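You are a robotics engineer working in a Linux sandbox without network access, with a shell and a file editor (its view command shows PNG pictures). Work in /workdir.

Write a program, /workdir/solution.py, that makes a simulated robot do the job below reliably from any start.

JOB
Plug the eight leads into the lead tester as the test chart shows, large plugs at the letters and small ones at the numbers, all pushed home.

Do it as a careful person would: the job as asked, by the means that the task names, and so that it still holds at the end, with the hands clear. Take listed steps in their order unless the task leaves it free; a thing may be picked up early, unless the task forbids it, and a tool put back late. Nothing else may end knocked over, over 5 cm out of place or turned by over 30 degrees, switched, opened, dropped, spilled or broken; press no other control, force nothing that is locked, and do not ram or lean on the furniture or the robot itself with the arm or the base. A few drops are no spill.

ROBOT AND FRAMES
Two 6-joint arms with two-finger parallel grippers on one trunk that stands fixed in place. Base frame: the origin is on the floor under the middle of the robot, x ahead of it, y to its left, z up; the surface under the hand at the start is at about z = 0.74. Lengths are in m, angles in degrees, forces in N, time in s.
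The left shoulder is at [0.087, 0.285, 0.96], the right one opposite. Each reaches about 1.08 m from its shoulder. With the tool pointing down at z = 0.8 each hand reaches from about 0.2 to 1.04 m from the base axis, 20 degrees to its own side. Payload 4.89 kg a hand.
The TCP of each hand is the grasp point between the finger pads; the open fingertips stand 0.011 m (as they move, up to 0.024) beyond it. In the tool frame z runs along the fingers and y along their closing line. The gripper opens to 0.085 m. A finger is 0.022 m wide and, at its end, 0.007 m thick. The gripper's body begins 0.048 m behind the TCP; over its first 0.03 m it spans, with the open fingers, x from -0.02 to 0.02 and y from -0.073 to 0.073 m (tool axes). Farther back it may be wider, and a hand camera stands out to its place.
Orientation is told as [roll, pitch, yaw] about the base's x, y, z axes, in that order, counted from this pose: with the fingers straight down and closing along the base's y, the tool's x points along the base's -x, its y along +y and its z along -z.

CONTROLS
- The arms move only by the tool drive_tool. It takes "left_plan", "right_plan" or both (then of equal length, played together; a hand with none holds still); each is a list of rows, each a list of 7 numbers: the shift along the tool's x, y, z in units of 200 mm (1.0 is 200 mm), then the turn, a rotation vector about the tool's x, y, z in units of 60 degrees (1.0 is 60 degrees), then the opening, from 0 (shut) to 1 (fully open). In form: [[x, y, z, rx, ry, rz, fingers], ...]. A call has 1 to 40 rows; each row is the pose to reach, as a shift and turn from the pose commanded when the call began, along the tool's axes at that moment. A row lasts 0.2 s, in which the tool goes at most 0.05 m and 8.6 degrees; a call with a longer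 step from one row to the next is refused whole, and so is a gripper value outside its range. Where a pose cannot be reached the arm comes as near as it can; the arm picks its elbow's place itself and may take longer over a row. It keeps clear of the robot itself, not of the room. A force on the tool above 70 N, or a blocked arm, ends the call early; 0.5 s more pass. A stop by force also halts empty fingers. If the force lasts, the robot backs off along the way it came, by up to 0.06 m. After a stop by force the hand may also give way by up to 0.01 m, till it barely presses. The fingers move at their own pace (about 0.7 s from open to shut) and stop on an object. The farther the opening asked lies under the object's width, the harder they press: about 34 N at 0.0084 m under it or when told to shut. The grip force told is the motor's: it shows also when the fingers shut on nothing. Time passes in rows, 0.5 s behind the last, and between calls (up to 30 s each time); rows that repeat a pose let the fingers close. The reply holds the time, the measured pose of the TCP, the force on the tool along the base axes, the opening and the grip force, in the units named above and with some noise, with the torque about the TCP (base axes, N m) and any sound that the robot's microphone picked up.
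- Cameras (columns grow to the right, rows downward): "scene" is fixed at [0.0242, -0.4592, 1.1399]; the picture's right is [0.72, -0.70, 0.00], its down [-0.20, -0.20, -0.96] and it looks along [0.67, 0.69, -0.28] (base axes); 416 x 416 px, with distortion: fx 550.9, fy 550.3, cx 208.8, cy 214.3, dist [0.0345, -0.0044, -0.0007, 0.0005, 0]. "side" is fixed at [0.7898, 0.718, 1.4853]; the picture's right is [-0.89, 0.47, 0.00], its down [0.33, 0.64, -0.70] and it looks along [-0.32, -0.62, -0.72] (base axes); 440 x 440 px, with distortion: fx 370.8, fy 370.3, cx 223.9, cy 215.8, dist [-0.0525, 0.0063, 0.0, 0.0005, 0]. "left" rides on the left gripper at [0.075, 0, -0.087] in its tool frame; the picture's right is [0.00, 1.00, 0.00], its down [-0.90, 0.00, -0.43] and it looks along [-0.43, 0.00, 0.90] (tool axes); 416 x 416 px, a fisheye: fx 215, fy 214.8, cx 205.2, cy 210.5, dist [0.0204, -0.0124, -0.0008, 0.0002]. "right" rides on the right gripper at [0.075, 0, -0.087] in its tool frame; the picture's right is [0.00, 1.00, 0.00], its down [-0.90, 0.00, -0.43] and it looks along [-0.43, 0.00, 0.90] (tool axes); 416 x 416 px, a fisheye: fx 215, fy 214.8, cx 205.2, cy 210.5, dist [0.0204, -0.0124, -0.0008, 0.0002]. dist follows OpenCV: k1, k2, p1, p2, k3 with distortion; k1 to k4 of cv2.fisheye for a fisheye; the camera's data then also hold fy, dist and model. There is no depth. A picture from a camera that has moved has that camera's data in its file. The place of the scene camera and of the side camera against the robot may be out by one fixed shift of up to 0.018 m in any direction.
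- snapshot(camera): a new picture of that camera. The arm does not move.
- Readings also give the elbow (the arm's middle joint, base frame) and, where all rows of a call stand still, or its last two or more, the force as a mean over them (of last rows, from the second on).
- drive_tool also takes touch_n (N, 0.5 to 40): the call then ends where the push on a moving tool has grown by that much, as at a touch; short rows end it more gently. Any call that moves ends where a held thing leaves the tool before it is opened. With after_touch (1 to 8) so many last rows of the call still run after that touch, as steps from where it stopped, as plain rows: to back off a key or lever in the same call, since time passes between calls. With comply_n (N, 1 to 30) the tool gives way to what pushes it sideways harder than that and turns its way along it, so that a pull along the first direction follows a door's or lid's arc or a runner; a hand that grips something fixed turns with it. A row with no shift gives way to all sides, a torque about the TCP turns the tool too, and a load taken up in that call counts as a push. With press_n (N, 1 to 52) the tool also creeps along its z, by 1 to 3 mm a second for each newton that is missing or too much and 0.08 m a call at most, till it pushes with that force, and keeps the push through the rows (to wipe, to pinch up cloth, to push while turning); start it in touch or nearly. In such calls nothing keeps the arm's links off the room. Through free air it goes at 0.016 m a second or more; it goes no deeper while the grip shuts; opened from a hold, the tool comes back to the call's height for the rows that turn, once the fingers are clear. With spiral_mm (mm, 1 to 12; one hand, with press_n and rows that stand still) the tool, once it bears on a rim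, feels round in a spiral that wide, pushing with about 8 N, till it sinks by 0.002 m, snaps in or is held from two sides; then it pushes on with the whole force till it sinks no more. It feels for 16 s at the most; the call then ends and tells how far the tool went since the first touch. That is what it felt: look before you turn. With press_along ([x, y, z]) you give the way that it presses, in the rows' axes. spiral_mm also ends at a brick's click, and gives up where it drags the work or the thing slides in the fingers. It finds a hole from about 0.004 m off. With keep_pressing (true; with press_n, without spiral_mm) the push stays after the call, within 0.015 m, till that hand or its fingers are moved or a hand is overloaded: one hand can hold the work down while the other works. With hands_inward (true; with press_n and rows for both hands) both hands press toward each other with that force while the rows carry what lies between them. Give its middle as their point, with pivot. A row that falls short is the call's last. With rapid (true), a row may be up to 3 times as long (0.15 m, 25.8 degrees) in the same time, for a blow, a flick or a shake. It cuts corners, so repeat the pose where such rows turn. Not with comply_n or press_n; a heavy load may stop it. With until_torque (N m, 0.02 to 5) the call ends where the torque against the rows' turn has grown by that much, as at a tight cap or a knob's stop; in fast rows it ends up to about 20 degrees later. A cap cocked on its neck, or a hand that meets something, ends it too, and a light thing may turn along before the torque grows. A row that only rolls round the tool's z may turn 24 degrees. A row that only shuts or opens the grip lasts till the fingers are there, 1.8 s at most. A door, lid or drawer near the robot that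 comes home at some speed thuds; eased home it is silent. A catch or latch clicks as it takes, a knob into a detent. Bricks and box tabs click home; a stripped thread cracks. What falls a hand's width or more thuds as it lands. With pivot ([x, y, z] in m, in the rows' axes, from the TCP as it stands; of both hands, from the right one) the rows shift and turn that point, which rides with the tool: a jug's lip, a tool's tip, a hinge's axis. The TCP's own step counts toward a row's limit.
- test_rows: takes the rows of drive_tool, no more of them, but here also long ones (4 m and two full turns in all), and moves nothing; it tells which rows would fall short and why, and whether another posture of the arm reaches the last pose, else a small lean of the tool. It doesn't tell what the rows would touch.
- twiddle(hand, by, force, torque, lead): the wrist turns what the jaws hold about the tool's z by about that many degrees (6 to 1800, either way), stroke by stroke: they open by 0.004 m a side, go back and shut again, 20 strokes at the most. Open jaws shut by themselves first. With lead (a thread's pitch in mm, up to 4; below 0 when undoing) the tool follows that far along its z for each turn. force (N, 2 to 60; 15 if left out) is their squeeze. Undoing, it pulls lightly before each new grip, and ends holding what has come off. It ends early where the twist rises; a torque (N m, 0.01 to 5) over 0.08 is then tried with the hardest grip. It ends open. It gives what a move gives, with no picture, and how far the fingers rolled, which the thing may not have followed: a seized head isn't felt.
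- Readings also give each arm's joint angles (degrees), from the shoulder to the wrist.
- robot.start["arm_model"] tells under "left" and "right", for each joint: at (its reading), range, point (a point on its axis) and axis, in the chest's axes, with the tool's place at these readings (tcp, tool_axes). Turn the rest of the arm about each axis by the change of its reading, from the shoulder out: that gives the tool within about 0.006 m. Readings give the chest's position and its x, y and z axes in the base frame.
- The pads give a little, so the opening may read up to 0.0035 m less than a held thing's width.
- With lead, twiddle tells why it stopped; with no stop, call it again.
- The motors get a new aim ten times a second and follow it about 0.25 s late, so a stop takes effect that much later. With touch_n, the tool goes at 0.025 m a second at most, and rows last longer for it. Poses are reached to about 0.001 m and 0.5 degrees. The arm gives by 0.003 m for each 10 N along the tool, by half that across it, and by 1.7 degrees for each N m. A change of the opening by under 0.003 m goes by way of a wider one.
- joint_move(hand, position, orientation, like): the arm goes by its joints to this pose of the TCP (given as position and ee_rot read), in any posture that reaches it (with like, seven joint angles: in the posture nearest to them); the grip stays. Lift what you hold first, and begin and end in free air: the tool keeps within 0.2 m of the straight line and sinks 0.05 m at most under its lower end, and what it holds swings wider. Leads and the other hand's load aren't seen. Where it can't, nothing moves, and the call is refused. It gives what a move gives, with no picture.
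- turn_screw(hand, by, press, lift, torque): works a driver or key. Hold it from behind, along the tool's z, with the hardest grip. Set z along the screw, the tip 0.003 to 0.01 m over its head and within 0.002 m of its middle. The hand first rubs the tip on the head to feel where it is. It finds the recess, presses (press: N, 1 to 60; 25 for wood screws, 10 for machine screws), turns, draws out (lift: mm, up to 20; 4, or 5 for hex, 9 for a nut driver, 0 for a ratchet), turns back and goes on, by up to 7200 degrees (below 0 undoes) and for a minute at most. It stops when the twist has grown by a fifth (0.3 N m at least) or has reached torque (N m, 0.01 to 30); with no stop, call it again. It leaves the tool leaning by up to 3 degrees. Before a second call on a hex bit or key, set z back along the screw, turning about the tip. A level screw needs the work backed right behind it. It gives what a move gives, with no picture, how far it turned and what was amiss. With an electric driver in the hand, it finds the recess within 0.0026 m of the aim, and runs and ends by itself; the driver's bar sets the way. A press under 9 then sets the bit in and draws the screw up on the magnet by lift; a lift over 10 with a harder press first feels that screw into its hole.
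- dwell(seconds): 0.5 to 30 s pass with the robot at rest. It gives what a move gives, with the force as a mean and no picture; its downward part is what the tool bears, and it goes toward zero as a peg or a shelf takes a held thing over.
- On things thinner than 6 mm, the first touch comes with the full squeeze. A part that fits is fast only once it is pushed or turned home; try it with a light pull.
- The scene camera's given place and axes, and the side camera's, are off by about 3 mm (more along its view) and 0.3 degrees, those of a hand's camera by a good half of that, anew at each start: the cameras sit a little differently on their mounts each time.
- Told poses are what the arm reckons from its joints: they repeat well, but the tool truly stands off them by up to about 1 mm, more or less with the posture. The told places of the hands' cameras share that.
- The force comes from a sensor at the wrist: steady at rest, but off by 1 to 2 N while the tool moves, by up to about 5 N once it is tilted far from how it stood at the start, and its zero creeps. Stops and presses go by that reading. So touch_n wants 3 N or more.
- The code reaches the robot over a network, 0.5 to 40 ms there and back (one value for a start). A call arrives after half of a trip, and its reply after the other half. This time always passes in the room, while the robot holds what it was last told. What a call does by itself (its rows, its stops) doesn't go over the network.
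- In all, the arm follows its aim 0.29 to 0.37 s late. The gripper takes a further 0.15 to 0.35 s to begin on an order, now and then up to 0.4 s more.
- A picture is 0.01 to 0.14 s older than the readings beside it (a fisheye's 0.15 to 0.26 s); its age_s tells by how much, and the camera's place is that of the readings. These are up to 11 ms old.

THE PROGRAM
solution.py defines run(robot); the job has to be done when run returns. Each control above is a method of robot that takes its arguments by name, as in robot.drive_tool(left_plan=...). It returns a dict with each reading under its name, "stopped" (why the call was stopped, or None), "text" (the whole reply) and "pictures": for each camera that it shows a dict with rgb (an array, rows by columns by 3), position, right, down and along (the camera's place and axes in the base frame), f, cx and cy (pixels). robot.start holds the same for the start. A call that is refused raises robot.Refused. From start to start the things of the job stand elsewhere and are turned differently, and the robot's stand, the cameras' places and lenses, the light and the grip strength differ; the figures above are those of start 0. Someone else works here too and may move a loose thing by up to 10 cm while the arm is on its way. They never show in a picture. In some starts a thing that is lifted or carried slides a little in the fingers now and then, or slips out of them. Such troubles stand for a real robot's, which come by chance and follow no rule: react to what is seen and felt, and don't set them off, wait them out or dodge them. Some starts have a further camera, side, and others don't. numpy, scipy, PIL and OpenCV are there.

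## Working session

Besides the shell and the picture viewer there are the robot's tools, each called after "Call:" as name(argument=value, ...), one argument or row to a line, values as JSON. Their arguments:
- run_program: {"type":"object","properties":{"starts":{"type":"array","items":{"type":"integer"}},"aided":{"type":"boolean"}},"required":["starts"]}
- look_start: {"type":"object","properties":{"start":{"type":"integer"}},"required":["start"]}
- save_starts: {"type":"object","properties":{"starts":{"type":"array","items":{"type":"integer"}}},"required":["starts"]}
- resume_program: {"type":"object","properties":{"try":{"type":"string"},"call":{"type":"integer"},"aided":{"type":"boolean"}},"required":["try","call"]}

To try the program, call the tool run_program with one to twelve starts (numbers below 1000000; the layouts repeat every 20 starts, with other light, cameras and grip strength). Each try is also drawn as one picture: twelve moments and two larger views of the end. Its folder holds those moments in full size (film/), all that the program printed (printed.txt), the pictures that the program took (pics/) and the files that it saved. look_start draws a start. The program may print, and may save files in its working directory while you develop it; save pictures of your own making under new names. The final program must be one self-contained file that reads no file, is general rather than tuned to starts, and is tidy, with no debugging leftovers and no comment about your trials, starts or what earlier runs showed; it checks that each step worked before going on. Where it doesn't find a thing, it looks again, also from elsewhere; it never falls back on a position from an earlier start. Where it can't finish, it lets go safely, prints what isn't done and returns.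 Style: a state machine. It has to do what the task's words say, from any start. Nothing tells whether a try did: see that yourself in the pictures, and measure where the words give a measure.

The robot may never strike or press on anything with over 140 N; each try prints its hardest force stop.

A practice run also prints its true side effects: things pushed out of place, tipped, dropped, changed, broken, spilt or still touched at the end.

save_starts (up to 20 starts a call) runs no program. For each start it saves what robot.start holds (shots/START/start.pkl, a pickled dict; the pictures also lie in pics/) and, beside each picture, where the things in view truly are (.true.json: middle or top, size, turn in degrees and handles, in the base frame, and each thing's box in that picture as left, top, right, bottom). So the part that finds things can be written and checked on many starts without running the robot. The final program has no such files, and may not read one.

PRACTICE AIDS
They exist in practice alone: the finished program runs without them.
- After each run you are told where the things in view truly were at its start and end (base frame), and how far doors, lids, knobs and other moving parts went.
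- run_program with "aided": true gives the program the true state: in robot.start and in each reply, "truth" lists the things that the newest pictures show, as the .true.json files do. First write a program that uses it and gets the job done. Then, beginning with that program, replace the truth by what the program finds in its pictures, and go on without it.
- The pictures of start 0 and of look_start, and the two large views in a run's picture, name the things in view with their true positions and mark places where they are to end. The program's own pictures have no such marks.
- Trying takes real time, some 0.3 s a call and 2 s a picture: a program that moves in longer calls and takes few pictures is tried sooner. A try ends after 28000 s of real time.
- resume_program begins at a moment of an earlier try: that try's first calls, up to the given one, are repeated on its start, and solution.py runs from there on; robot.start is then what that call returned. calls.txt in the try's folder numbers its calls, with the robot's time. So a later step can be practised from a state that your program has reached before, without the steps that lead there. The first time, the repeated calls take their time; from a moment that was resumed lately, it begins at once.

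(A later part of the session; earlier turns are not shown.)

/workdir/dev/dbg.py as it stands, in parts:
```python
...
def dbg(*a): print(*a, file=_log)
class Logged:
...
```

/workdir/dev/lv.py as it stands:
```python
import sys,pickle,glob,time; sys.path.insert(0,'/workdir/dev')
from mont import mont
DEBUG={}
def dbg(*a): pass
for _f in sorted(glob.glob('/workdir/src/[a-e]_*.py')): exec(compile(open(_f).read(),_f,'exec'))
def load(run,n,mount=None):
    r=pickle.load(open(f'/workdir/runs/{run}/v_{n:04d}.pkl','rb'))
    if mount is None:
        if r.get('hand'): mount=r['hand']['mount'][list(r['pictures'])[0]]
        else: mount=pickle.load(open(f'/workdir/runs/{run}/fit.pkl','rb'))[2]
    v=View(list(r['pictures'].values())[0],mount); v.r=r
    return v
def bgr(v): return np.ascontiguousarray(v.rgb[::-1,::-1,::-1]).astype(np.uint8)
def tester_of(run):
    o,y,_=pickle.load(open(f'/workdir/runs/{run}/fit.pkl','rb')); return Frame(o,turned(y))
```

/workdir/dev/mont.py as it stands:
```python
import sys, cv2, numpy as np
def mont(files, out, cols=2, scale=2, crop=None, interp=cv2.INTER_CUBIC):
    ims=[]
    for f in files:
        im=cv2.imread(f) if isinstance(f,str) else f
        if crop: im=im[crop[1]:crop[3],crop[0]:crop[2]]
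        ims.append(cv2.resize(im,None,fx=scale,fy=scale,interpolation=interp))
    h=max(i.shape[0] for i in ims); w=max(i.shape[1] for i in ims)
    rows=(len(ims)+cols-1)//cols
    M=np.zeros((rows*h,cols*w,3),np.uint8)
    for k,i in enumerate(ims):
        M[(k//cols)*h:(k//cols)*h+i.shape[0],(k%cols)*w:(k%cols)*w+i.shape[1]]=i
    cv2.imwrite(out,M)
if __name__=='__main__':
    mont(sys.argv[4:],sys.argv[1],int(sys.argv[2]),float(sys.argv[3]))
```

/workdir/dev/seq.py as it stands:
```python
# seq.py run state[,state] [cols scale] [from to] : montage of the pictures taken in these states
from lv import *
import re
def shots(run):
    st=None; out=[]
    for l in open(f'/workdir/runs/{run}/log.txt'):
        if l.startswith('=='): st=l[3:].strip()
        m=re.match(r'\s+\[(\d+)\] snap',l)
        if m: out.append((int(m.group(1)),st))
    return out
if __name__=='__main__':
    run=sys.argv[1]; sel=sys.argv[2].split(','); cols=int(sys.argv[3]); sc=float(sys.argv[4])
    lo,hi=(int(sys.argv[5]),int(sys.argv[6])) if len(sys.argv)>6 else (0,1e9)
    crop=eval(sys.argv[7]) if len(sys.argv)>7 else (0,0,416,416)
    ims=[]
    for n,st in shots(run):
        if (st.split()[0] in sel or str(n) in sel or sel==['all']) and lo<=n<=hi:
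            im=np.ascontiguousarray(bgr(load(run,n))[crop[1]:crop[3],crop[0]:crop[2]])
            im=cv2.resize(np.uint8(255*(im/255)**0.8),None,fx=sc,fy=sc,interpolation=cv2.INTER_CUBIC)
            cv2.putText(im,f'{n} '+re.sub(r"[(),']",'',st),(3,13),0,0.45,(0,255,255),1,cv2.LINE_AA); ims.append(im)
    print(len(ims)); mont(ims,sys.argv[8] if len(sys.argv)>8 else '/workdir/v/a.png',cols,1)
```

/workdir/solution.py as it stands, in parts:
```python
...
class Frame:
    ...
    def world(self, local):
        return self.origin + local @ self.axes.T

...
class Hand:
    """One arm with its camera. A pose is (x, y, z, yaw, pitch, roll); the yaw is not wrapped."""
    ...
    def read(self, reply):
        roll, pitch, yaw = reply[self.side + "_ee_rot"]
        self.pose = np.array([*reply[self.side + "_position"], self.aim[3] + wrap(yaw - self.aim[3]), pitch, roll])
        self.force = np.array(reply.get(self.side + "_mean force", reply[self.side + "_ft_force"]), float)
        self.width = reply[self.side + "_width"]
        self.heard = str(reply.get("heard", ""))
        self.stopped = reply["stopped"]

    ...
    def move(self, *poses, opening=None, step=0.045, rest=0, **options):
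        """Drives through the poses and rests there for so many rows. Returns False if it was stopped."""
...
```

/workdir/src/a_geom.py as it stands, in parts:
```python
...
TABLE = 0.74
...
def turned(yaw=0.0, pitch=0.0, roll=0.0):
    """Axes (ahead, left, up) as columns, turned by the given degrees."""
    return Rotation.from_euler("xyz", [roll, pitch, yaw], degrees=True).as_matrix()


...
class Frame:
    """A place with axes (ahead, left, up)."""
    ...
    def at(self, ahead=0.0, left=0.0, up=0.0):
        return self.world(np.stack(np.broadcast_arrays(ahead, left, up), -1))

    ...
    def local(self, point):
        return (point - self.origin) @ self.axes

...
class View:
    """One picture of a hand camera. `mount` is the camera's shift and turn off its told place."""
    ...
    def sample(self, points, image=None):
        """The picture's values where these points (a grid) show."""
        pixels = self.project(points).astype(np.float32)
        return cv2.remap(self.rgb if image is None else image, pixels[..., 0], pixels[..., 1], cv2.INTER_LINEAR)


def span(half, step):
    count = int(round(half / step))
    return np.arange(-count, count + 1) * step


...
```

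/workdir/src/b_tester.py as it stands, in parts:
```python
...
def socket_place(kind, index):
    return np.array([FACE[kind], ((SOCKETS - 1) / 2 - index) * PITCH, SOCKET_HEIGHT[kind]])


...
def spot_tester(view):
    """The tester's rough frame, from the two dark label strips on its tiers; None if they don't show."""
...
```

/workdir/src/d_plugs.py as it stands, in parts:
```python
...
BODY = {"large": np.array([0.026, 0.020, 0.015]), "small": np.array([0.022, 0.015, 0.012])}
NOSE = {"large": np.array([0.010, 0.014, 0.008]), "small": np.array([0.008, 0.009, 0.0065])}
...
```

View /workdir/v/a.png

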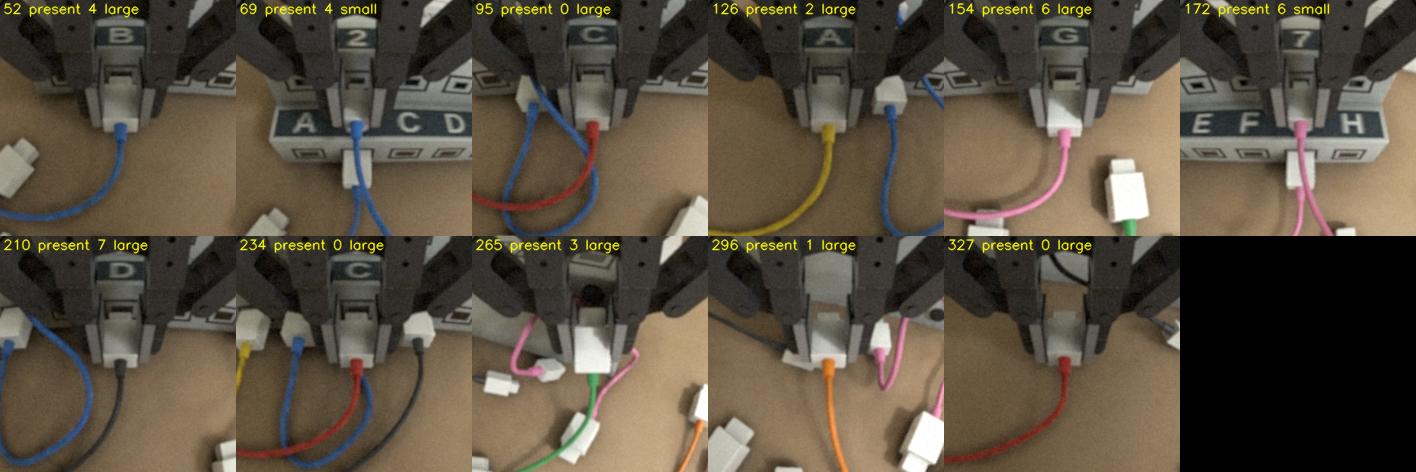

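```bash
cd /workdir; sed -n 600,650p runs/011_start3/log.txt | cut -c1-250; grep FIT runs/011_start*/log.txt; grep -m2 "commanded pose" runs/011_start3/log.txt | cut -c100-600
```

```text
    spot [ 0.439 -0.026] large 0.92 0.97 [0.38 0.29 0.44] 5 11
  [248] t=410.9 (3s) l n=9  p=[0.4597, -0.1162, 0.9029] r=[-0.1, -0.3, -0.2] F=[0.29, -0.04, 0.11] w=0.0851  
  [249] snap left
    spot [0.35  0.029] small 0.98 0.99 [0.26 0.24 0.2 ] 7 -106
    spot [ 0.394 -0.057] small 0.96 0.98 [0.5  0.36 0.63] 5 6
    spot [0.42  0.047] large 0.97 0.99 [0.65 0.3  0.27] 0 -29
    spot [ 0.432 -0.137] small 0.98 0.99 [0.38 0.66 0.4 ] 3 3
    spot [ 0.44  -0.017] large 0.99 0.99 [0.5  0.35 0.66] 5 13
    spot [ 0.46  -0.211] small 0.97 0.98 [0.91 0.57 0.31] 1 -21
    spot [ 0.478 -0.099] large 0.96 0.97 [0.31 0.6  0.35] 3 9
    spot [ 0.516 -0.201] large 0.95 0.97 [0.9  0.55 0.29] 1 -20
   costs {0: 9.5, 1: 11.4, 3: 7.0, 5: 7.1}
== find_plug (3, 'large')
  [250] t=413.5 (2s) l n=4  p=[0.5204, -0.098, 0.9037] r=[-0.1, -0.3, -0.2] F=[0.16, -0.01, 0.09] w=0.0851  
  [251] snap left
    spot [0.348 0.027] small 0.97 0.99 [0.24 0.21 0.18] 7 -106
    spot [ 0.392 -0.057] small 0.96 0.98 [0.52 0.4  0.66] 5 6
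    spot [0.418 0.047] large 0.98 0.99 [0.64 0.3  0.27] 0 -28
    spot [ 0.432 -0.137] small 0.98 0.99 [0.42 0.67 0.44] 3 3
    spot [ 0.436 -0.019] large 0.98 0.98 [0.51 0.37 0.67] 5 13
    spot [ 0.46  -0.213] small 0.95 0.97 [0.81 0.51 0.3 ] 1 -21
    spot [ 0.48  -0.099] large 0.94 0.95 [0.34 0.6  0.37] 3 9
    spot [ 0.514 -0.201] large 0.96 0.96 [0.86 0.54 0.3 ] 1 -21
== inspect (3, 'large')
  [252] t=416.3 (2s) l n=5  p=[0.4913, -0.0401, 0.8579] r=[-0.2, -0.4, 8.8] F=[0.71, -0.27, -0.2] w=0.0851  
  [253] snap left
  [254] t=418.1 (2s) l n=5  p=[0.5079, -0.1489, 0.8584] r=[-0.2, -0.4, 8.8] F=[0.04, -0.24, 0.11] w=0.0851  
  [255] snap left
    fit [ 0.4747 -0.0995  0.7499] [ 7. -2. -3.] 0.957 [0.31 0.59 0.34]
== grasp (3, 'large')
  [256] t=420.3 (4s) l n=4  p=[0.4728, -0.0992, 0.7869] r=[0.0, -2.2, 7.3] F=[0.2, 0.2, 0.6] w=0.028  
  [257] t=421.9 (4s) l n=5 {'touch_n': 5} p=[0.4731, -0.0994, 0.7698] r=[0.0, -2.2, 7.3] F=[0.8, 0.7, 1.3] w=0.028  
  [258] t=423.9 (5s) l n=1  p=[0.4735, -0.0991, 0.7693] r=[-0.4, -2.1, 7.3] F=[1.31, 0.67, 1.52] w=0.0206  
  [259] t=429.6 (15s) l n=1  p=[0.4726, -0.0987, 0.7699] r=[-0.4, -2.1, 7.3] F=[1.01, 0.65, 1.17] w=0.0203  
== hoist (3, 'large')
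  [260] t=433.0 (14s) l n=14  p=[0.4705, -0.099, 1.0997] r=[-0.1, -0.6, 7.2] F=[0.5, -0.3, -0.9] w=0.0206 pop, pop 
  [261] t=434.7 (6s) l n=5  p=[0.419, -0.1121, 1.0989] r=[-0.1, -0.5, 12.9] F=[0.73, 0.25, -0.12] w=0.0203  
  [262] snap left
  [263] t=438.8 (13s) l n=17  p=[0.5247, -0.097, 0.867] r=[-0.2, -0.8, 5.1] F=[-3.4, 3.7, 16.4] w=0.0206  
== present (3, 'large')
  [264] t=440.2 (7s) l n=9  p=[0.5234, -0.0973, 0.8277] r=[-0.1, -0.3, 5.0] F=[0.2, -0.2, 0.5] w=0.0199  stopped in row 5 (left hand): the force on the tool passed its limit at 70 N (the readings are from after the stop); the commanded pose is now th
  [265] snap left
== insert (3, 'large')
  [266] t=441.7 (6s) l n=28 {'touch_n': 16} p=[0.5245, -0.0971, 0.8268] r=[-0.4, -0.5, 4.8] F=[0.4, 0.2, 0.0] w=0.0199  stopped in row 4 (left hand): the force on the tool changed by as much as was asked; the commanded pose now lies on the row's line
  [267] t=442.5 (4s) l n=1  p=[0.5242, -0.0981, 0.7845] r=[0.4, 0.3, 5.3] F=[-0.1, 0.0, 3.7] w=0.0199  
  [268] t=444.5 (11s) l n=12 {'touch_n': 16} p=[0.5324, -0.0975, 0.7845] r=[0.3, 0.0, 5.0] F=[0.4, 0.3, 1.0] w=0.0199  stopped in row 7 (left hand): the force on the tool changed by as much as was asked; the commanded pose now lies on the row's line,
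  [269] t=445.3 (3s) l n=1  p=[0.5238, -0.097, 0.7778] r=[-0.2, 0.2, 5.5] F=[1.2, 0.3, 2.4] w=0.0199  
  [270] t=448.3 (13s) l n=12 {'touch_n': 16} p=[0.542, -0.0954, 0.7771] r=[-0.1, -0.5, 5.0] F=[-6.35, -1.25, 3.21] w=0.0199  stopped in row 12 (left hand): the force on the tool changed by as much as was asked; the commanded pose now lies on the row'
  [271] t=449.1 (3s) l n=1  p=[0.5243, -0.0971, 0.7865] r=[0.1, 0.0, 5.0] F=[1.0, -0.2, 0.0] w=0.0199  
  [272] t=452.1 (10s) l n=12 {'touch_n': 16} p=[0.5427, -0.0957, 0.7865] r=[-0.1, -0.3, 4.9] F=[-3.68, 0.58, 1.32] w=0.0199  
== put_down (3, 'large')
runs/011_start3/log.txt:FIT [0.5415 0.0374 0.7383] 5.35 [-0.1  0.2  0.1  3.6  2.9 -0.4] 0.184
runs/011_start3/log.txt:FIT [0.5425 0.0378 0.7406] 5.13 [ 1.6  0.8 -1.6  2.7  6.   0.9] 0.253
runs/011_start8/log.txt:FIT [0.5503 0.0015 0.7388] -9.61 [ 0.6 -1.2  1.1  1.7  0.6 -0.1] 0.187
runs/011_start8/log.txt:FIT [0.5494 0.0025 0.7387] -9.86 [-1.1 -0.5 -1.   4.4  1.7 -0.9] 0.137
0.2, 2.3] w=0.015  stopped in row 4 (left hand): the force on the tool changed by as much as was asked; the commanded pose now lies on the row's line, as far along as the tool got
-0.5] w=0.0199  stopped in row 10 (left hand): the force on the tool changed by as much as was asked; the commanded pose now lies on the row's line, as far along as the tool got
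```

```bash
cd /workdir/dev; cat > t11.py <<'E'
from lv import *
from seq import shots
for run in sys.argv[1:]:
  for n,st in shots(run):
    if st.startswith('present'):
        v=load(run,n); h=v.r['hand']; T=Frame(h['tester'][0],turned(h['tester'][1])); lead,kind=h['key']
        s=list(v.r['pictures'])[0]; L=v.r['last']
        sock={'large':[2,5,0,7,1,4,6,3],'small':[0,3,2,5,1,7,6,4]}[kind][lead]
        g=socket_place(kind,sock)-[BODY[kind][0]/2+NOSE[kind][0]+0.005+0.002,0,-(0.019 if kind=='large' else 0.020)]
        print(n,lead,kind,((T.local(np.array(L[s+'_position']))-g)*1000).round(1),(np.array(L[s+'_ee_rot'])-[0,0,T.yaw]).round(1),L[s+'_ft_force'])
E
python t11.py 011_start3 011_start8
```

```text
52 4 large [-0.2 -0.3 -0.1] [ 0.1 -0.1 -0.2] [0.5, -0.2, 0.7]
69 4 small [ 0.1 -0.1 -0.2] [-0.2 -0.1 -0.2] [0.1, -0.3, 0.6]
95 0 large [-0.8 -0.2 -0. ] [0.4 0.2 0.1] [0.2, -0.2, 0.9]
126 2 large [ 0.4 -0.   0.7] [ 0.2 -0.1 -0.1] [0.2, -0.5, 0.5]
154 6 large [ 0.8  0.1 -0. ] [-0.2  0.2  0.3] [0.3, 0.3, 0.5]
172 6 small [ 1.3 -0.   0.5] [-0.3  0.2  0.2] [0.3, -0.2, 0.6]
210 7 large [-0.4  0.4 -0.2] [-0.1  0.   0.1] [0.3, -0.1, 0.0]
234 0 large [-0.6  0.7  0.3] [0.2 0.1 0.3] [0.3, 0.2, 0.7]
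265 3 large [-1.1  0.1 46.9] [-0.1 -0.3 -0.1] [0.2, -0.2, 0.5]
296 1 large [-0.5  0.7  1.6] [-0.1 -0.4  0.2] [0.4, 0.3, 3.5]
327 0 large [-0.8 -0.   0.3] [ 0.  -0.4  0.3] [0.7, 0.2, 0.2]
358 5 large [-0.8  0.4 -0. ] [-0.2 -0.1 -0. ] [0.6, 0.5, 0.5]
389 1 large [-0.7  0.5 -0.3] [ 0.  -0.1 -0. ] [0.6, 0.8, 0.6]
430 5 large [-0.8  0.6  0.1] [ 0.  -0.3  0.1] [0.5, 0.8, 0.6]
477 3 large [-0.  -0.6 -1.1] [ 0.1  0.1 -0.1] [0.2, -0.2, 0.1]
52 7 large [ 0.1 -0.2  0.5] [-0.2  0.2 -0. ] [-0.2, 0.1, 0.3]
77 6 large [0.7 0.5 2.7] [ 0.2 -0.2 -0.2] [0.4, -0.1, 3.8]
97 6 small [ 0.1 -0.1 -0.2] [-0.1 -0.1 -0.1] [-0.7, 0.2, 0.2]
121 4 large [-0.  -0.4  0.1] [0.  0.2 0.1] [-0.6, -0.6, 0.1]
138 4 small [ 1.1 -0.4 -0.6] [-0.1  0.1 -0.1] [-0.5, 0.2, -0.3]
180 0 large [ 0.1  0.2 -0. ] [ 0.2  0.1 -0.1] [-0.3, 0.1, 0.5]
206 2 large [-0.8  0.2 -1.3] [-0.4 -0.1 -0.4] [-0.1, 0.4, -0.7]
237 2 large [ 1.2 -0.1  0.6] [ 0.2 -0.4 -0. ] [-0.3, -0.3, -0.7]
256 2 small [-0.2  0.4 -0.8] [0.1 0.4 0.1] [-0.8, -0.1, -0.7]
276 0 small [ 0.1  0.1 -0.8] [-0.3  0.1 -0.2] [-0.8, -0.4, -0.3]
302 1 large [-0.4  0.2  0.6] [0.  0.1 0.1] [0.3, 0.1, -0.3]
328 3 large [-0.  -0.6 -0.9] [-0.1  0.1  0.2] [-0.2, -0.3, -0.3]
345 3 small [-0.1 -0.2  0.2] [ 0.2  0.2 -0.1] [-0.3, -0.6, -0.9]
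394 1 small [ 0.1 -0.7 -0.1] [-0.1  0.2 -0.2] [-0.6, -0.5, -0.4]
411 7 small [ 0.  -0.1  0.2] [ 0.1  0.1 -0.1] [-0.3, -0.7, -0.4]
```

```bash
cd /workdir/dev; python seq.py 011_start3 249,251,253,255,262,265 3 1.2; grep -n "snap left\|snap right\|==" ../runs/011_start8/log.txt | awk '/find_plug \(5/{p=1} /choose/{p=0} p' | head -30
```

```text
6
408:== find_plug (5, 'large')
410:  [148] snap left
422:  [150] snap left
434:  [152] snap left
440:  [154] snap left
457:  [156] snap left
472:  [158] snap left
480:  [160] snap left
907:== find_plug (5, 'large')
909:  [355] snap left
915:  [357] snap left
919:  [359] snap left
929:  [361] snap left
944:  [363] snap left
951:  [365] snap left
974:== find_plug (5, 'large')
976:  [371] snap left
982:  [373] snap left
986:  [375] snap left
996:  [377] snap left
1011:  [379] snap left
1017:  [381] snap left
```

View /workdir/v/a.png

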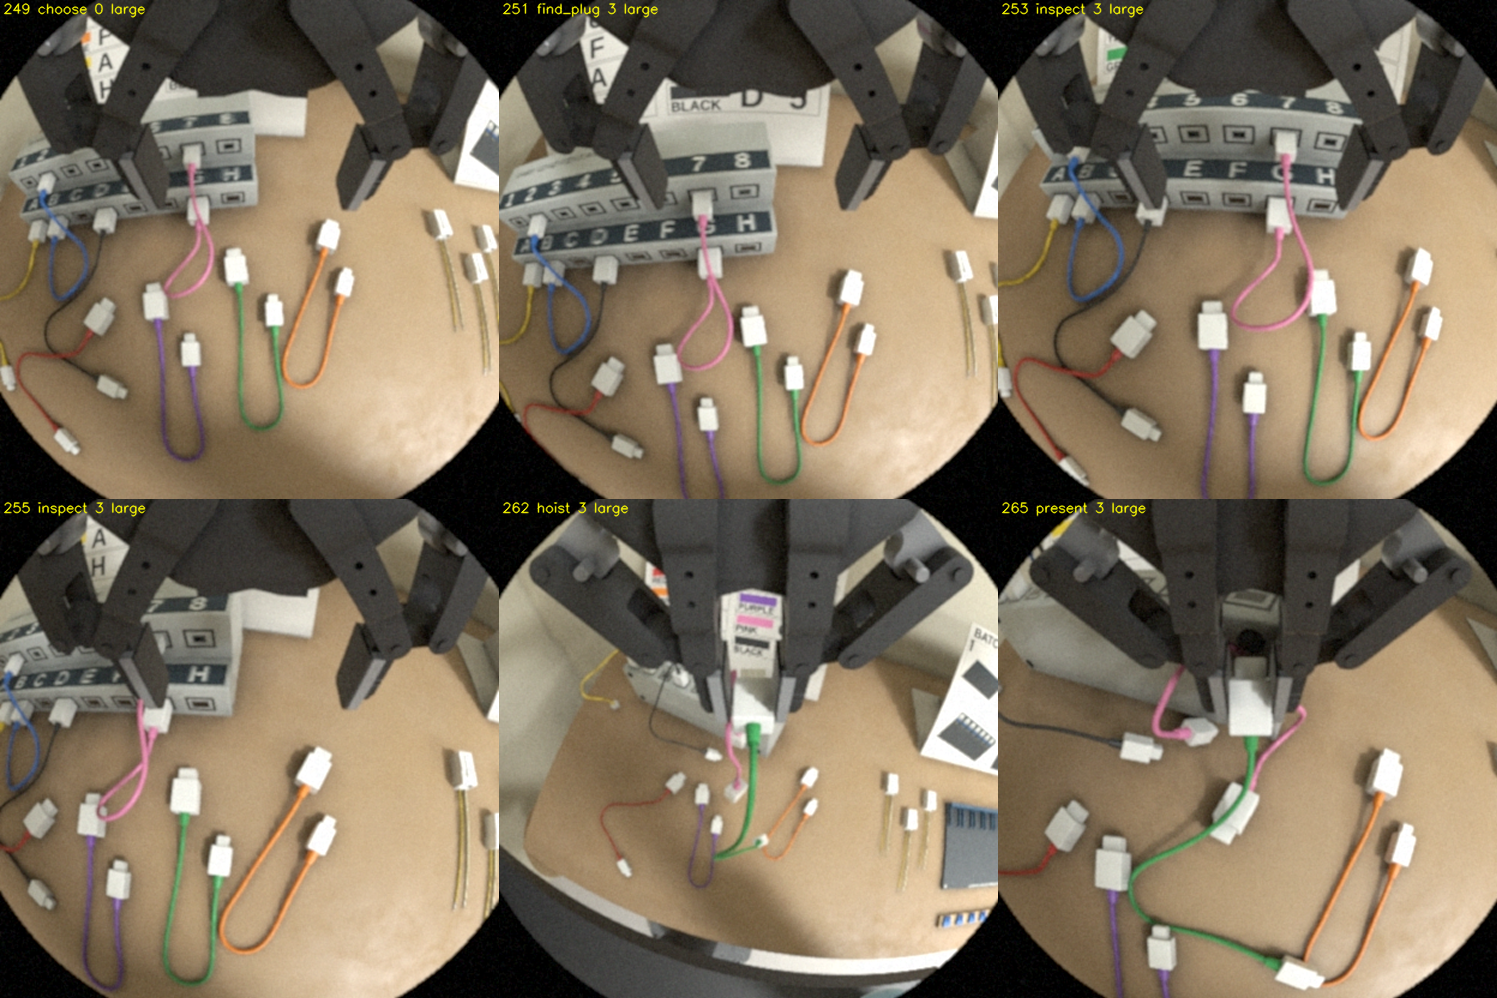

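```bash
cd /workdir/dev; python seq.py 011_start8 148,150,154,156,355,361 3 1.2; sed -n 408,470p ../runs/011_start8/log.txt | cut -c1-120; python - <<'E'
from lv import *
for run in ['011_start8','011_start3']:
  import re
  from seq import shots
  for n,st in shots(run):
    if st.startswith('survey'):
        v=load(run,n); print(run,n,v.r['hand']['white'],v.r['hand']['colours'].round(2).tolist()); break
E
```

```text
6
== find_plug (5, 'large')
  [147] t=262.9 (3s) l n=5  p=[0.5275, -0.0719, 0.9025] r=[-0.1, 0.3, -0.2] F=[-0.45, -0.02, -0.42] w=0.0851  
  [148] snap left
    spot [ 0.343 -0.164] small 0.94 0.97 [0.2  0.35 0.2 ] 3 -26
    spot [0.363 0.03 ] small 0.94 0.98 [0.18 0.16 0.14] 7 -114
    spot [ 0.387 -0.036] small 0.97 0.98 [0.84 0.72 0.24] 2 -13
    spot [ 0.389 -0.24 ] small 0.87 0.96 [0.59 0.33 0.19] 1 -19
    spot [ 0.401 -0.158] large 0.9 0.91 [0.26 0.43 0.27] 3 -26
    spot [ 0.435 -0.104] small 0.91 0.92 [0.43 0.3  0.55] 5 -6
    spot [ 0.437 -0.016] large 0.96 0.97 [0.93 0.79 0.29] 2 -13
    spot [ 0.445 -0.228] large 0.91 0.96 [0.64 0.37 0.2 ] 1 -18
    spot [ 0.495 -0.072] small 0.83 0.83 [0.21 0.17 0.12] 7 169
    spot [ 0.593 -0.182] small 0.62 0.59 [1.04 1.03 1.03] None 143
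  [149] t=265.8 (2s) l n=5  p=[0.4872, 0.0262, 0.903] r=[-0.1, 0.3, -0.2] F=[-0.63, 0.02, -0.52] w=0.0851  
  [150] snap left
    spot [ 0.343 -0.166] small 0.92 0.97 [0.18 0.29 0.18] 7 -27
    spot [0.361 0.026] small 0.95 0.99 [0.16 0.14 0.13] 7 -114
    spot [ 0.385 -0.036] small 0.95 0.97 [0.76 0.64 0.23] 2 -12
    spot [ 0.403 -0.164] large 0.91 0.96 [0.24 0.37 0.24] 3 -27
    spot [ 0.433 -0.104] small 0.8 0.82 [0.41 0.3  0.52] 5 -3
    spot [ 0.439 -0.018] large 0.96 0.96 [0.82 0.69 0.23] 2 -13
    spot [ 0.449 -0.104] small 0.66 0.71 [0.72 0.65 0.5 ] None -183
    spot [0.459 0.196] small 0.98 0.99 [0.64 0.24 0.22] 0 -14
    spot [ 0.495 -0.074] small 0.84 0.89 [0.16 0.12 0.08] 7 174
    spot [0.517 0.214] large 0.97 0.99 [0.69 0.28 0.25] 0 -15
  [151] t=269.1 (2s) l n=7  p=[0.5246, 0.243, 0.9026] r=[-0.1, 0.3, -0.2] F=[-0.3, 0.37, -0.24] w=0.0851  
  [152] snap left
    spot [0.307 0.311] small 0.75 0.8 [1.65 1.41 1.12] None 112
    spot [0.459 0.197] small 0.97 0.99 [0.61 0.21 0.18] 0 -15
    spot [0.479 0.323] small 0.83 0.81 [0.93 0.88 0.81] None 71
    spot [0.515 0.213] large 0.97 0.98 [0.63 0.22 0.2 ] 0 -15
  [153] t=272.7 (3s) l n=12  p=[0.4491, -0.1902, 0.9029] r=[-0.1, 0.3, -0.2] F=[-0.13, -0.66, -0.39] w=0.0851  
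  [154] snap left
    spot [ 0.238 -0.228] small 0.58 0.68 [1.01 1.01 1.01] None -92
    spot [ 0.238 -0.068] large 0.76 0.74 [0.13 0.12 0.1 ] None 73
    spot [ 0.24  -0.326] small 0.62 0.64 [0.99 0.99 0.99] None -80
    spot [ 0.24  -0.208] small 0.7 0.71 [1.08 1.08 1.08] None 92
    spot [ 0.24  -0.164] small 0.66 0.81 [1.25 1.23 1.21] None 97
    spot [ 0.344 -0.164] small 0.97 0.98 [0.25 0.5  0.29] 3 -26
    spot [0.364 0.032] small 0.96 0.99 [0.25 0.21 0.17] 7 -114
    spot [ 0.384 -0.036] small 0.97 0.99 [0.87 0.74 0.29] 2 -12
    spot [ 0.392 -0.24 ] small 0.94 0.97 [0.84 0.48 0.26] 1 -18
    spot [ 0.402 -0.158] large 0.97 0.98 [0.31 0.56 0.36] 3 -26
    spot [ 0.438 -0.104] small 0.98 0.99 [0.51 0.35 0.66] 5 -1
    spot [ 0.438 -0.016] large 0.89 0.91 [0.96 0.84 0.33] 2 -13
    spot [ 0.448 -0.226] large 0.93 0.96 [0.86 0.49 0.25] 1 -17
    spot [ 0.48 -0.08] large 0.67 0.72 [0.6  0.44 0.83] None 0
    spot [ 0.496 -0.068] large 0.69 0.72 [0.6  0.44 0.83] None 0
  [155] t=276.9 (3s) l n=9  p=[0.329, 0.0532, 0.9035] r=[-0.1, 0.3, -0.2] F=[-0.54, 0.31, -0.4] w=0.0851  
  [156] snap left
    spot [0.12  0.154] large 0.48 0.39 [1.01 1.02 1.02] None 36
    spot [0.128 0.194] large 0.64 0.59 [1.04 1.04 1.04] None 78
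    spot [ 0.13  -0.114] small 0.6 0.61 [0.93 0.93 0.92] None -73
    spot [0.13  0.128] large 0.51 0.51 [0.97 0.96 0.96] None -109
    spot [0.13  0.156] large 0.51 0.39 [0.82 0.76 0.69] None -160
    spot [0.13  0.172] large 0.58 0.52 [1.02 1.01 1.03] None 74
    spot [0.132 0.216] small 0.59 0.65 [1.02 1.04 1.02] None 76
    spot [0.158 0.042] small 0.48 0.48 [1.05 1.07 1.07] None 87
    spot [0.174 0.09 ] small 0.64 0.53 [1.92 1.85 1.76] None -103
    spot [0.212 0.03 ] small 0.76 0.75 [1.24 1.24 1.27] None 69
    spot [0.364 0.026] small 0.94 0.98 [0.18 0.15 0.12] 7 -115
    spot [ 0.386 -0.036] small 0.95 0.98 [0.76 0.64 0.19] 2 -13
    spot [ 0.442 -0.018] large 0.95 0.98 [0.77 0.65 0.22] 2 -13
011_start8 24 [141.32333 133.37903 122.82915] [[0.9100000262260437, 0.25, 0.25], [1.1100000143051147, 0.5899999737739563, 0.20000000298023224], [1.1200000047683716, 0.9800000190734863, 0.20000000298023224], [0.2800000011920929, 0.7400000095367432, 0.4099999964237213], [0.20999999344348907, 0.4699999988079071, 0.9599999785423279], [0.5199999809265137, 0.33000001311302185, 0.800000011920929], [1.0700000524520874, 0.5699999928474426, 0.8600000143051147], [0.1899999976158142, 0.1899999976158142, 0.20000000298023224]]
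011_start3 24 [221.36055 216.59332 199.7615 ] [[0.8100000023841858, 0.23999999463558197, 0.23999999463558197], [0.9700000286102295, 0.5299999713897705, 0.20000000298023224], [0.9800000190734863, 0.8500000238418579, 0.20000000298023224], [0.25, 0.6299999952316284, 0.3499999940395355], [0.27000001072883606, 0.550000011920929, 1.059999942779541], [0.6000000238418579, 0.4000000059604645, 0.8999999761581421], [1.149999976158142, 0.6600000262260437, 0.949999988079071], [0.25999999046325684, 0.25999999046325684, 0.2800000011920929]]
```

View /workdir/v/a.png

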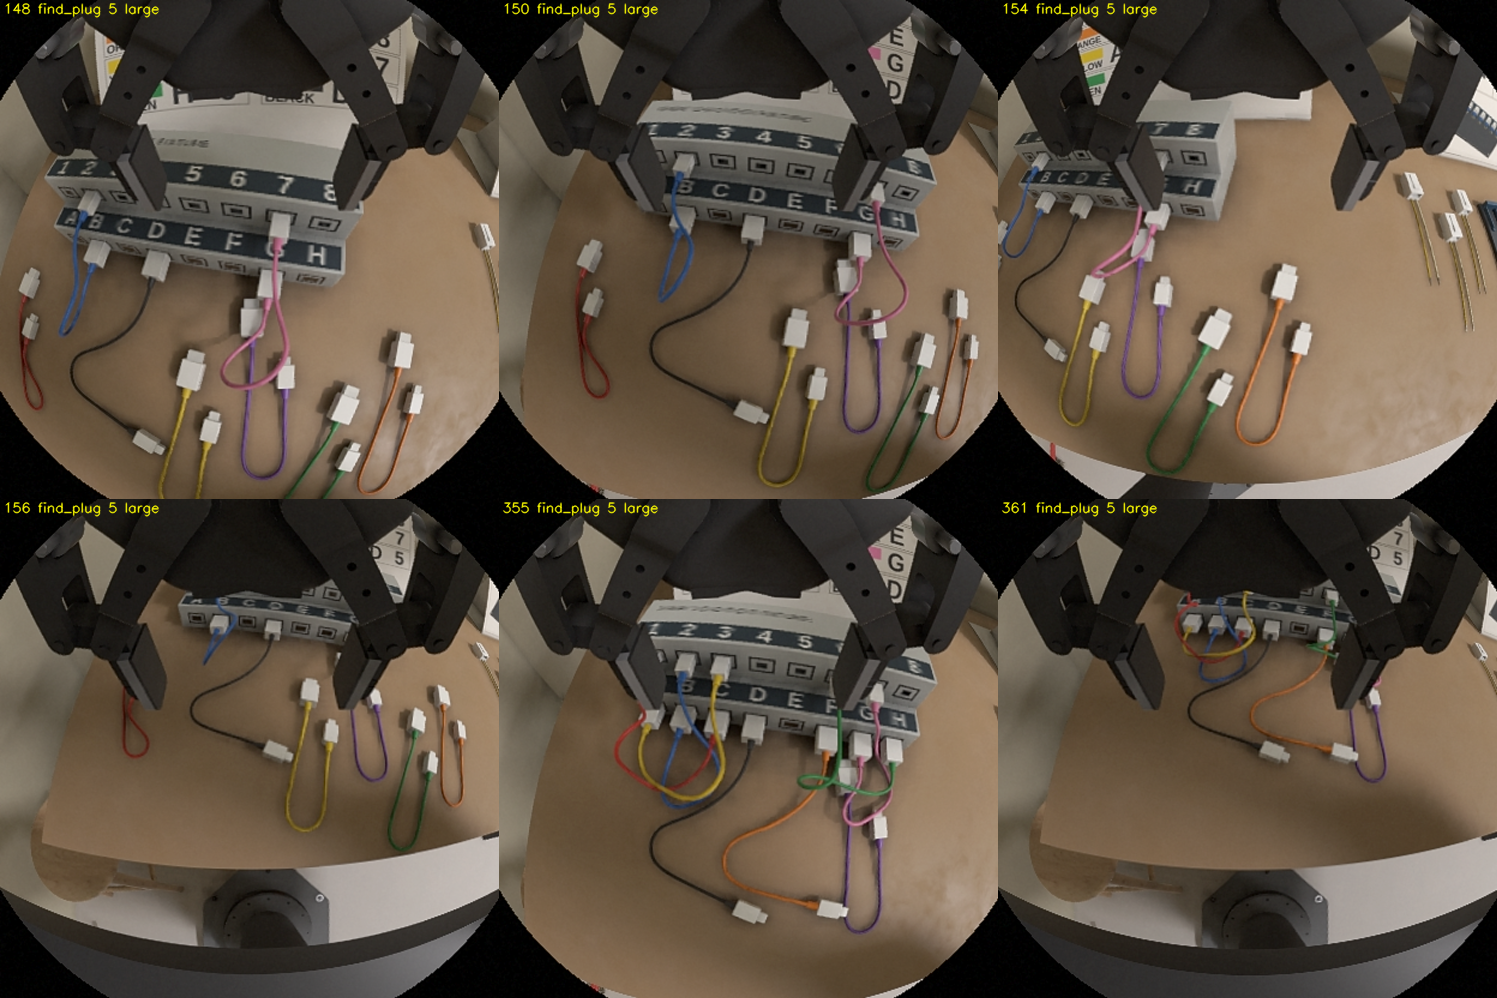

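```bash
cd /workdir/dev; cat m10.py; ls ../shots; ls ../shots/3 ../shots/3/pics; cat mont.py; ls ../runs
```

```text
from lv import *
ims=[]
for s in range(int(sys.argv[1]),int(sys.argv[2])):
    st=pickle.load(open(f'/workdir/shots/{s}/start.pkl','rb'))
    V=[View(st['pictures'][k],np.zeros(6)) for k in ('left','right')]
    t=spot_tester(V[0])
    step=0.0015
    P=Frame([t.origin[0]-0.14,t.origin[1]-0.02,TABLE+0.004],turned()).at(-span(0.21,step)[:,None],-span(0.42,step)[None])
    W=[v.sample(P,v.clear)*1.0/(np.linalg.norm(P-v.position,axis=-1))**12+1e-9 for v in V]
    im=sum(v.sample(P)*w[...,None] for v,w in zip(V,[W[0]>=W[1],W[0]<W[1]]))
    im=np.uint8(255*np.clip(im/np.percentile(im,99),0,1)**0.8)[...,::-1].copy()
    cv2.putText(im,f'{s} x{t.origin[0]:.2f} y{t.origin[1]:.2f} {t.yaw:.0f}',(3,15),0,0.55,(0,255,255),1,cv2.LINE_AA)
    ims.append(im)
mont(ims,'/workdir/v/a.png',3,1)
0
1
10
11
12
13
14
15
16
17
18
19
2
3
4
5
6
7
8
9
../shots/3:
pics
start.pkl

../shots/3/pics:
000_left.json
000_left.png
000_left.true.json
000_right.json
000_right.png
000_right.true.json
000_scene.json
000_scene.png
000_scene.true.json
000_side.json
000_side.png
000_side.true.json
import sys, cv2, numpy as np
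def mont(files, out, cols=2, scale=2, crop=None, interp=cv2.INTER_CUBIC):
    ims=[]
    for f in files:
        im=cv2.imread(f) if isinstance(f,str) else f
        if crop: im=im[crop[1]:crop[3],crop[0]:crop[2]]
        ims.append(cv2.resize(im,None,fx=scale,fy=scale,interpolation=interp))
    h=max(i.shape[0] for i in ims); w=max(i.shape[1] for i in ims)
    rows=(len(ims)+cols-1)//cols
    M=np.zeros((rows*h,cols*w,3),np.uint8)
    for k,i in enumerate(ims):
        M[(k//cols)*h:(k//cols)*h+i.shape[0],(k%cols)*w:(k%cols)*w+i.shape[1]]=i
    cv2.imwrite(out,M)
if __name__=='__main__':
    mont(sys.argv[4:],sys.argv[1],int(sys.argv[2]),float(sys.argv[3]))
002_start0
003_start0
004_start0
005_start0
006_start0
007_start0
008_start17
008_start3
008_start5
008_start8
009_start3
009_start8
010_start10
011_start3
011_start8
```

```bash
cd /workdir/dev; cat > m11.py <<'E'
from lv import *
ims=[]
for s in range(int(sys.argv[1]),int(sys.argv[2])):
    st=pickle.load(open(f'/workdir/shots/{s}/start.pkl','rb'))
    V=[View(st['pictures'][k],np.zeros(6)) for k in ('left','right')]
    t=spot_tester(V[0])
    step=0.003
    P=Frame([0.6,0.1,TABLE+0.004],turned()).at(-span(0.48,step)[:,None],-span(0.72,step)[None])
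    W=[v.sample(P,v.clear)*1.0/(np.linalg.norm(P-v.position,axis=-1))**12+1e-9 for v in V]
    im=sum(v.sample(P)*w[...,None] for v,w in zip(V,[W[0]>=W[1],W[0]<W[1]]))
    im=np.uint8(255*np.clip(im/np.percentile(im,99),0,1)**0.8)[...,::-1].copy()
    for x in np.arange(0.2,1.1,0.1):
        for y in np.arange(-0.6,0.81,0.1): cv2.circle(im,(int(240-(y-0.1)/step),int(160-(x-0.6)/step)),1,(0,255,0) if abs(y)<.01 or abs(x-.5)<.01 else (255,255,0),-1)
    cv2.putText(im,f'{s} x{t.origin[0]:.2f} y{t.origin[1]:.2f} {t.yaw:.0f}',(3,15),0,0.55,(0,255,255),1,cv2.LINE_AA)
    ims.append(im)
mont(ims,'/workdir/v/a.png',3,1)
E
python m11.py 0 12
```

```text
(no output)
```

View /workdir/v/a.png

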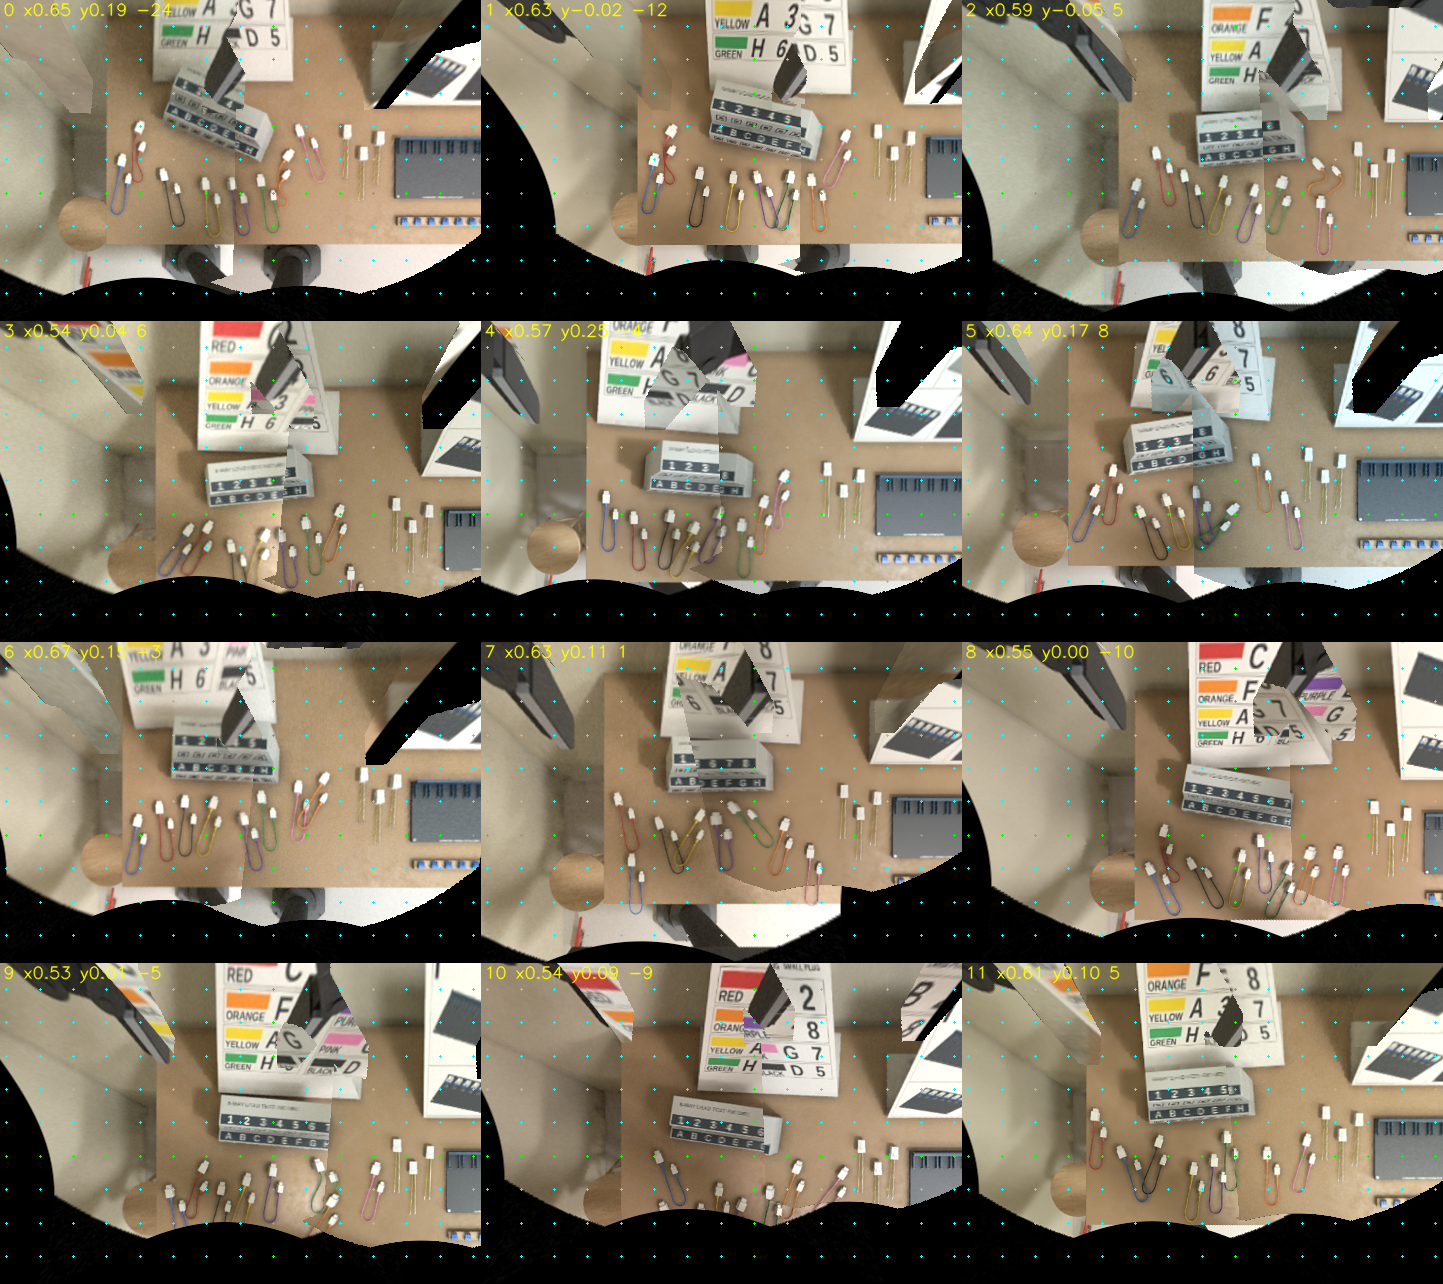

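```bash
cd /workdir; grep -n -B12 -A4 "== insert (7, 'large')" runs/011_start8/log.txt | cut -c1-200; cat > dev/exp.sh <<'E'
#!/bin/bash
# exp.sh file : solution.py = library + experiment
cd /workdir; (cat src/a_*.py dev/dbg.py src/[b-e]_*.py; cat $1) > solution.py; python -m py_compile solution.py
E
chmod +x dev/exp.sh
cat > dev/x1.py <<'E'

def run(robot):
    robot = Logged(robot)
    robot.start.setdefault("arm_model", {"left": {"point": [[0.087, 0.285, 0]]}}); robot.start.setdefault("chest position", [0, 0, 0])
    h = Hand(robot, "left"); h.opening = 0
    T = Frame([0.5494, 0.0025, 0.74], turned(-9.86))
    home = socket_place("large", 3) - [0.013 + 0.002, 0, -0.019]
    def at(u, v=0, z=0): return [*T.world(home + np.array([u, v, z]) / 1000), T.yaw]
    def show(tag): print(tag, ((T.local(h.pose[:3]) - home) * 1000).round(1), (h.force @ T.axes).round(1), h.width, h.heard, (h.stopped or '')[:300])
    for v, z in [(0, 0), (3, 0), (0, -3), (-2.5, 2.5)]:
        h.move(at(-15, v, z), rest=2); h.aim = h.pose.copy(); h.move(at(-12, v, z), rest=2); show(f'gate {v} {z}')
        r = robot.drive_tool(left_plan=[[0] * 7] * 2, press_n=15, spiral_mm=6, press_along=[-1, 0, 0]); h.read(r); show('  spiral')
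        if v == 3: print(r['text'][:700])
        h.aim = h.pose.copy(); h.move(rest=2); show('  rest')
        cur = (T.local(h.pose[:3]) - home) * 1000
        for k in range(1, 6):
            h.move(at(cur[0] - 0.8 * k, cur[1], cur[2]), rest=2); dbg('pull', k, (h.force @ T.axes).round(1), h.heard)
        h.move(at(-15, cur[1], cur[2]))
    h.move(at(-15, 17, 0), rest=2)
    for u in range(-11, -1):
        h.move(at(u, 17, 0), rest=2); show(f'push {u}')
E
dev/exp.sh dev/x1.py
```

```text
139-  [43] t=78.8 (1s) l n=4  p=[0.414, 0.129, 0.7849] r=[0.1, 0.3, 27.6] F=[-0.1, 0.2, 0.7] w=0.0284  
140-  [44] t=80.4 (1s) l n=5 {'touch_n': 5} p=[0.4139, 0.1291, 0.7669] r=[0.2, 0.3, 27.6] F=[-0.4, -0.2, 0.4] w=0.0284  
141-  [45] t=81.7 (2s) l n=1  p=[0.4138, 0.1291, 0.767] r=[0.2, 0.3, 27.6] F=[-0.14, -0.06, 0.66] w=0.02  
142-  [46] t=82.9 (2s) l n=1  p=[0.4139, 0.129, 0.767] r=[0.1, 0.2, 27.6] F=[0.01, 0.07, 0.64] w=0.02  
143-== hoist (7, 'large')
144-  [47] t=86.4 (7s) l n=14  p=[0.4141, 0.1296, 1.0993] r=[0.1, 0.3, 27.6] F=[0.2, 0.2, -0.2] w=0.02  
145-  [48] t=88.6 (5s) l n=8  p=[0.4406, 0.0489, 1.0988] r=[-0.2, 0.2, -9.9] F=[-0.24, -0.04, 0.27] w=0.02  
146-  [49] snap left
147-  [50] t=92.5 (8s) l n=16  p=[0.523, 0.0264, 0.8594] r=[-0.2, 0.2, -9.9] F=[-0.1, 0.0, 0.4] w=0.02  
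148-== present (7, 'large')
149-  [51] t=95.0 (6s) l n=9  p=[0.5231, 0.0261, 0.7794] r=[-0.2, 0.2, -9.9] F=[-0.24, 0.12, 0.25] w=0.02  
150-  [52] snap left
151:== insert (7, 'large')
152-  [53] t=98.3 (7s) l n=12 {'touch_n': 16} p=[0.5378, 0.0232, 0.7803] r=[-0.1, 0.6, -9.9] F=[-13.43, 2.56, 6.22] w=0.02 snap stopped in row 12 (left hand): the force on the tool changed by as much 
153-  [54] t=99.1 (2s) l n=1  p=[0.5377, 0.0233, 0.7802] r=[-0.3, 0.2, -9.9] F=[-0.7, 0.0, -0.4] w=0.02  
154-== let_go (7, 'large')
155-  [55] t=100.4 (2s) l n=1  p=[0.5376, 0.0232, 0.7801] r=[0.0, 0.1, -9.9] F=[-0.53, -0.04, 0.05] w=0.0275  
```

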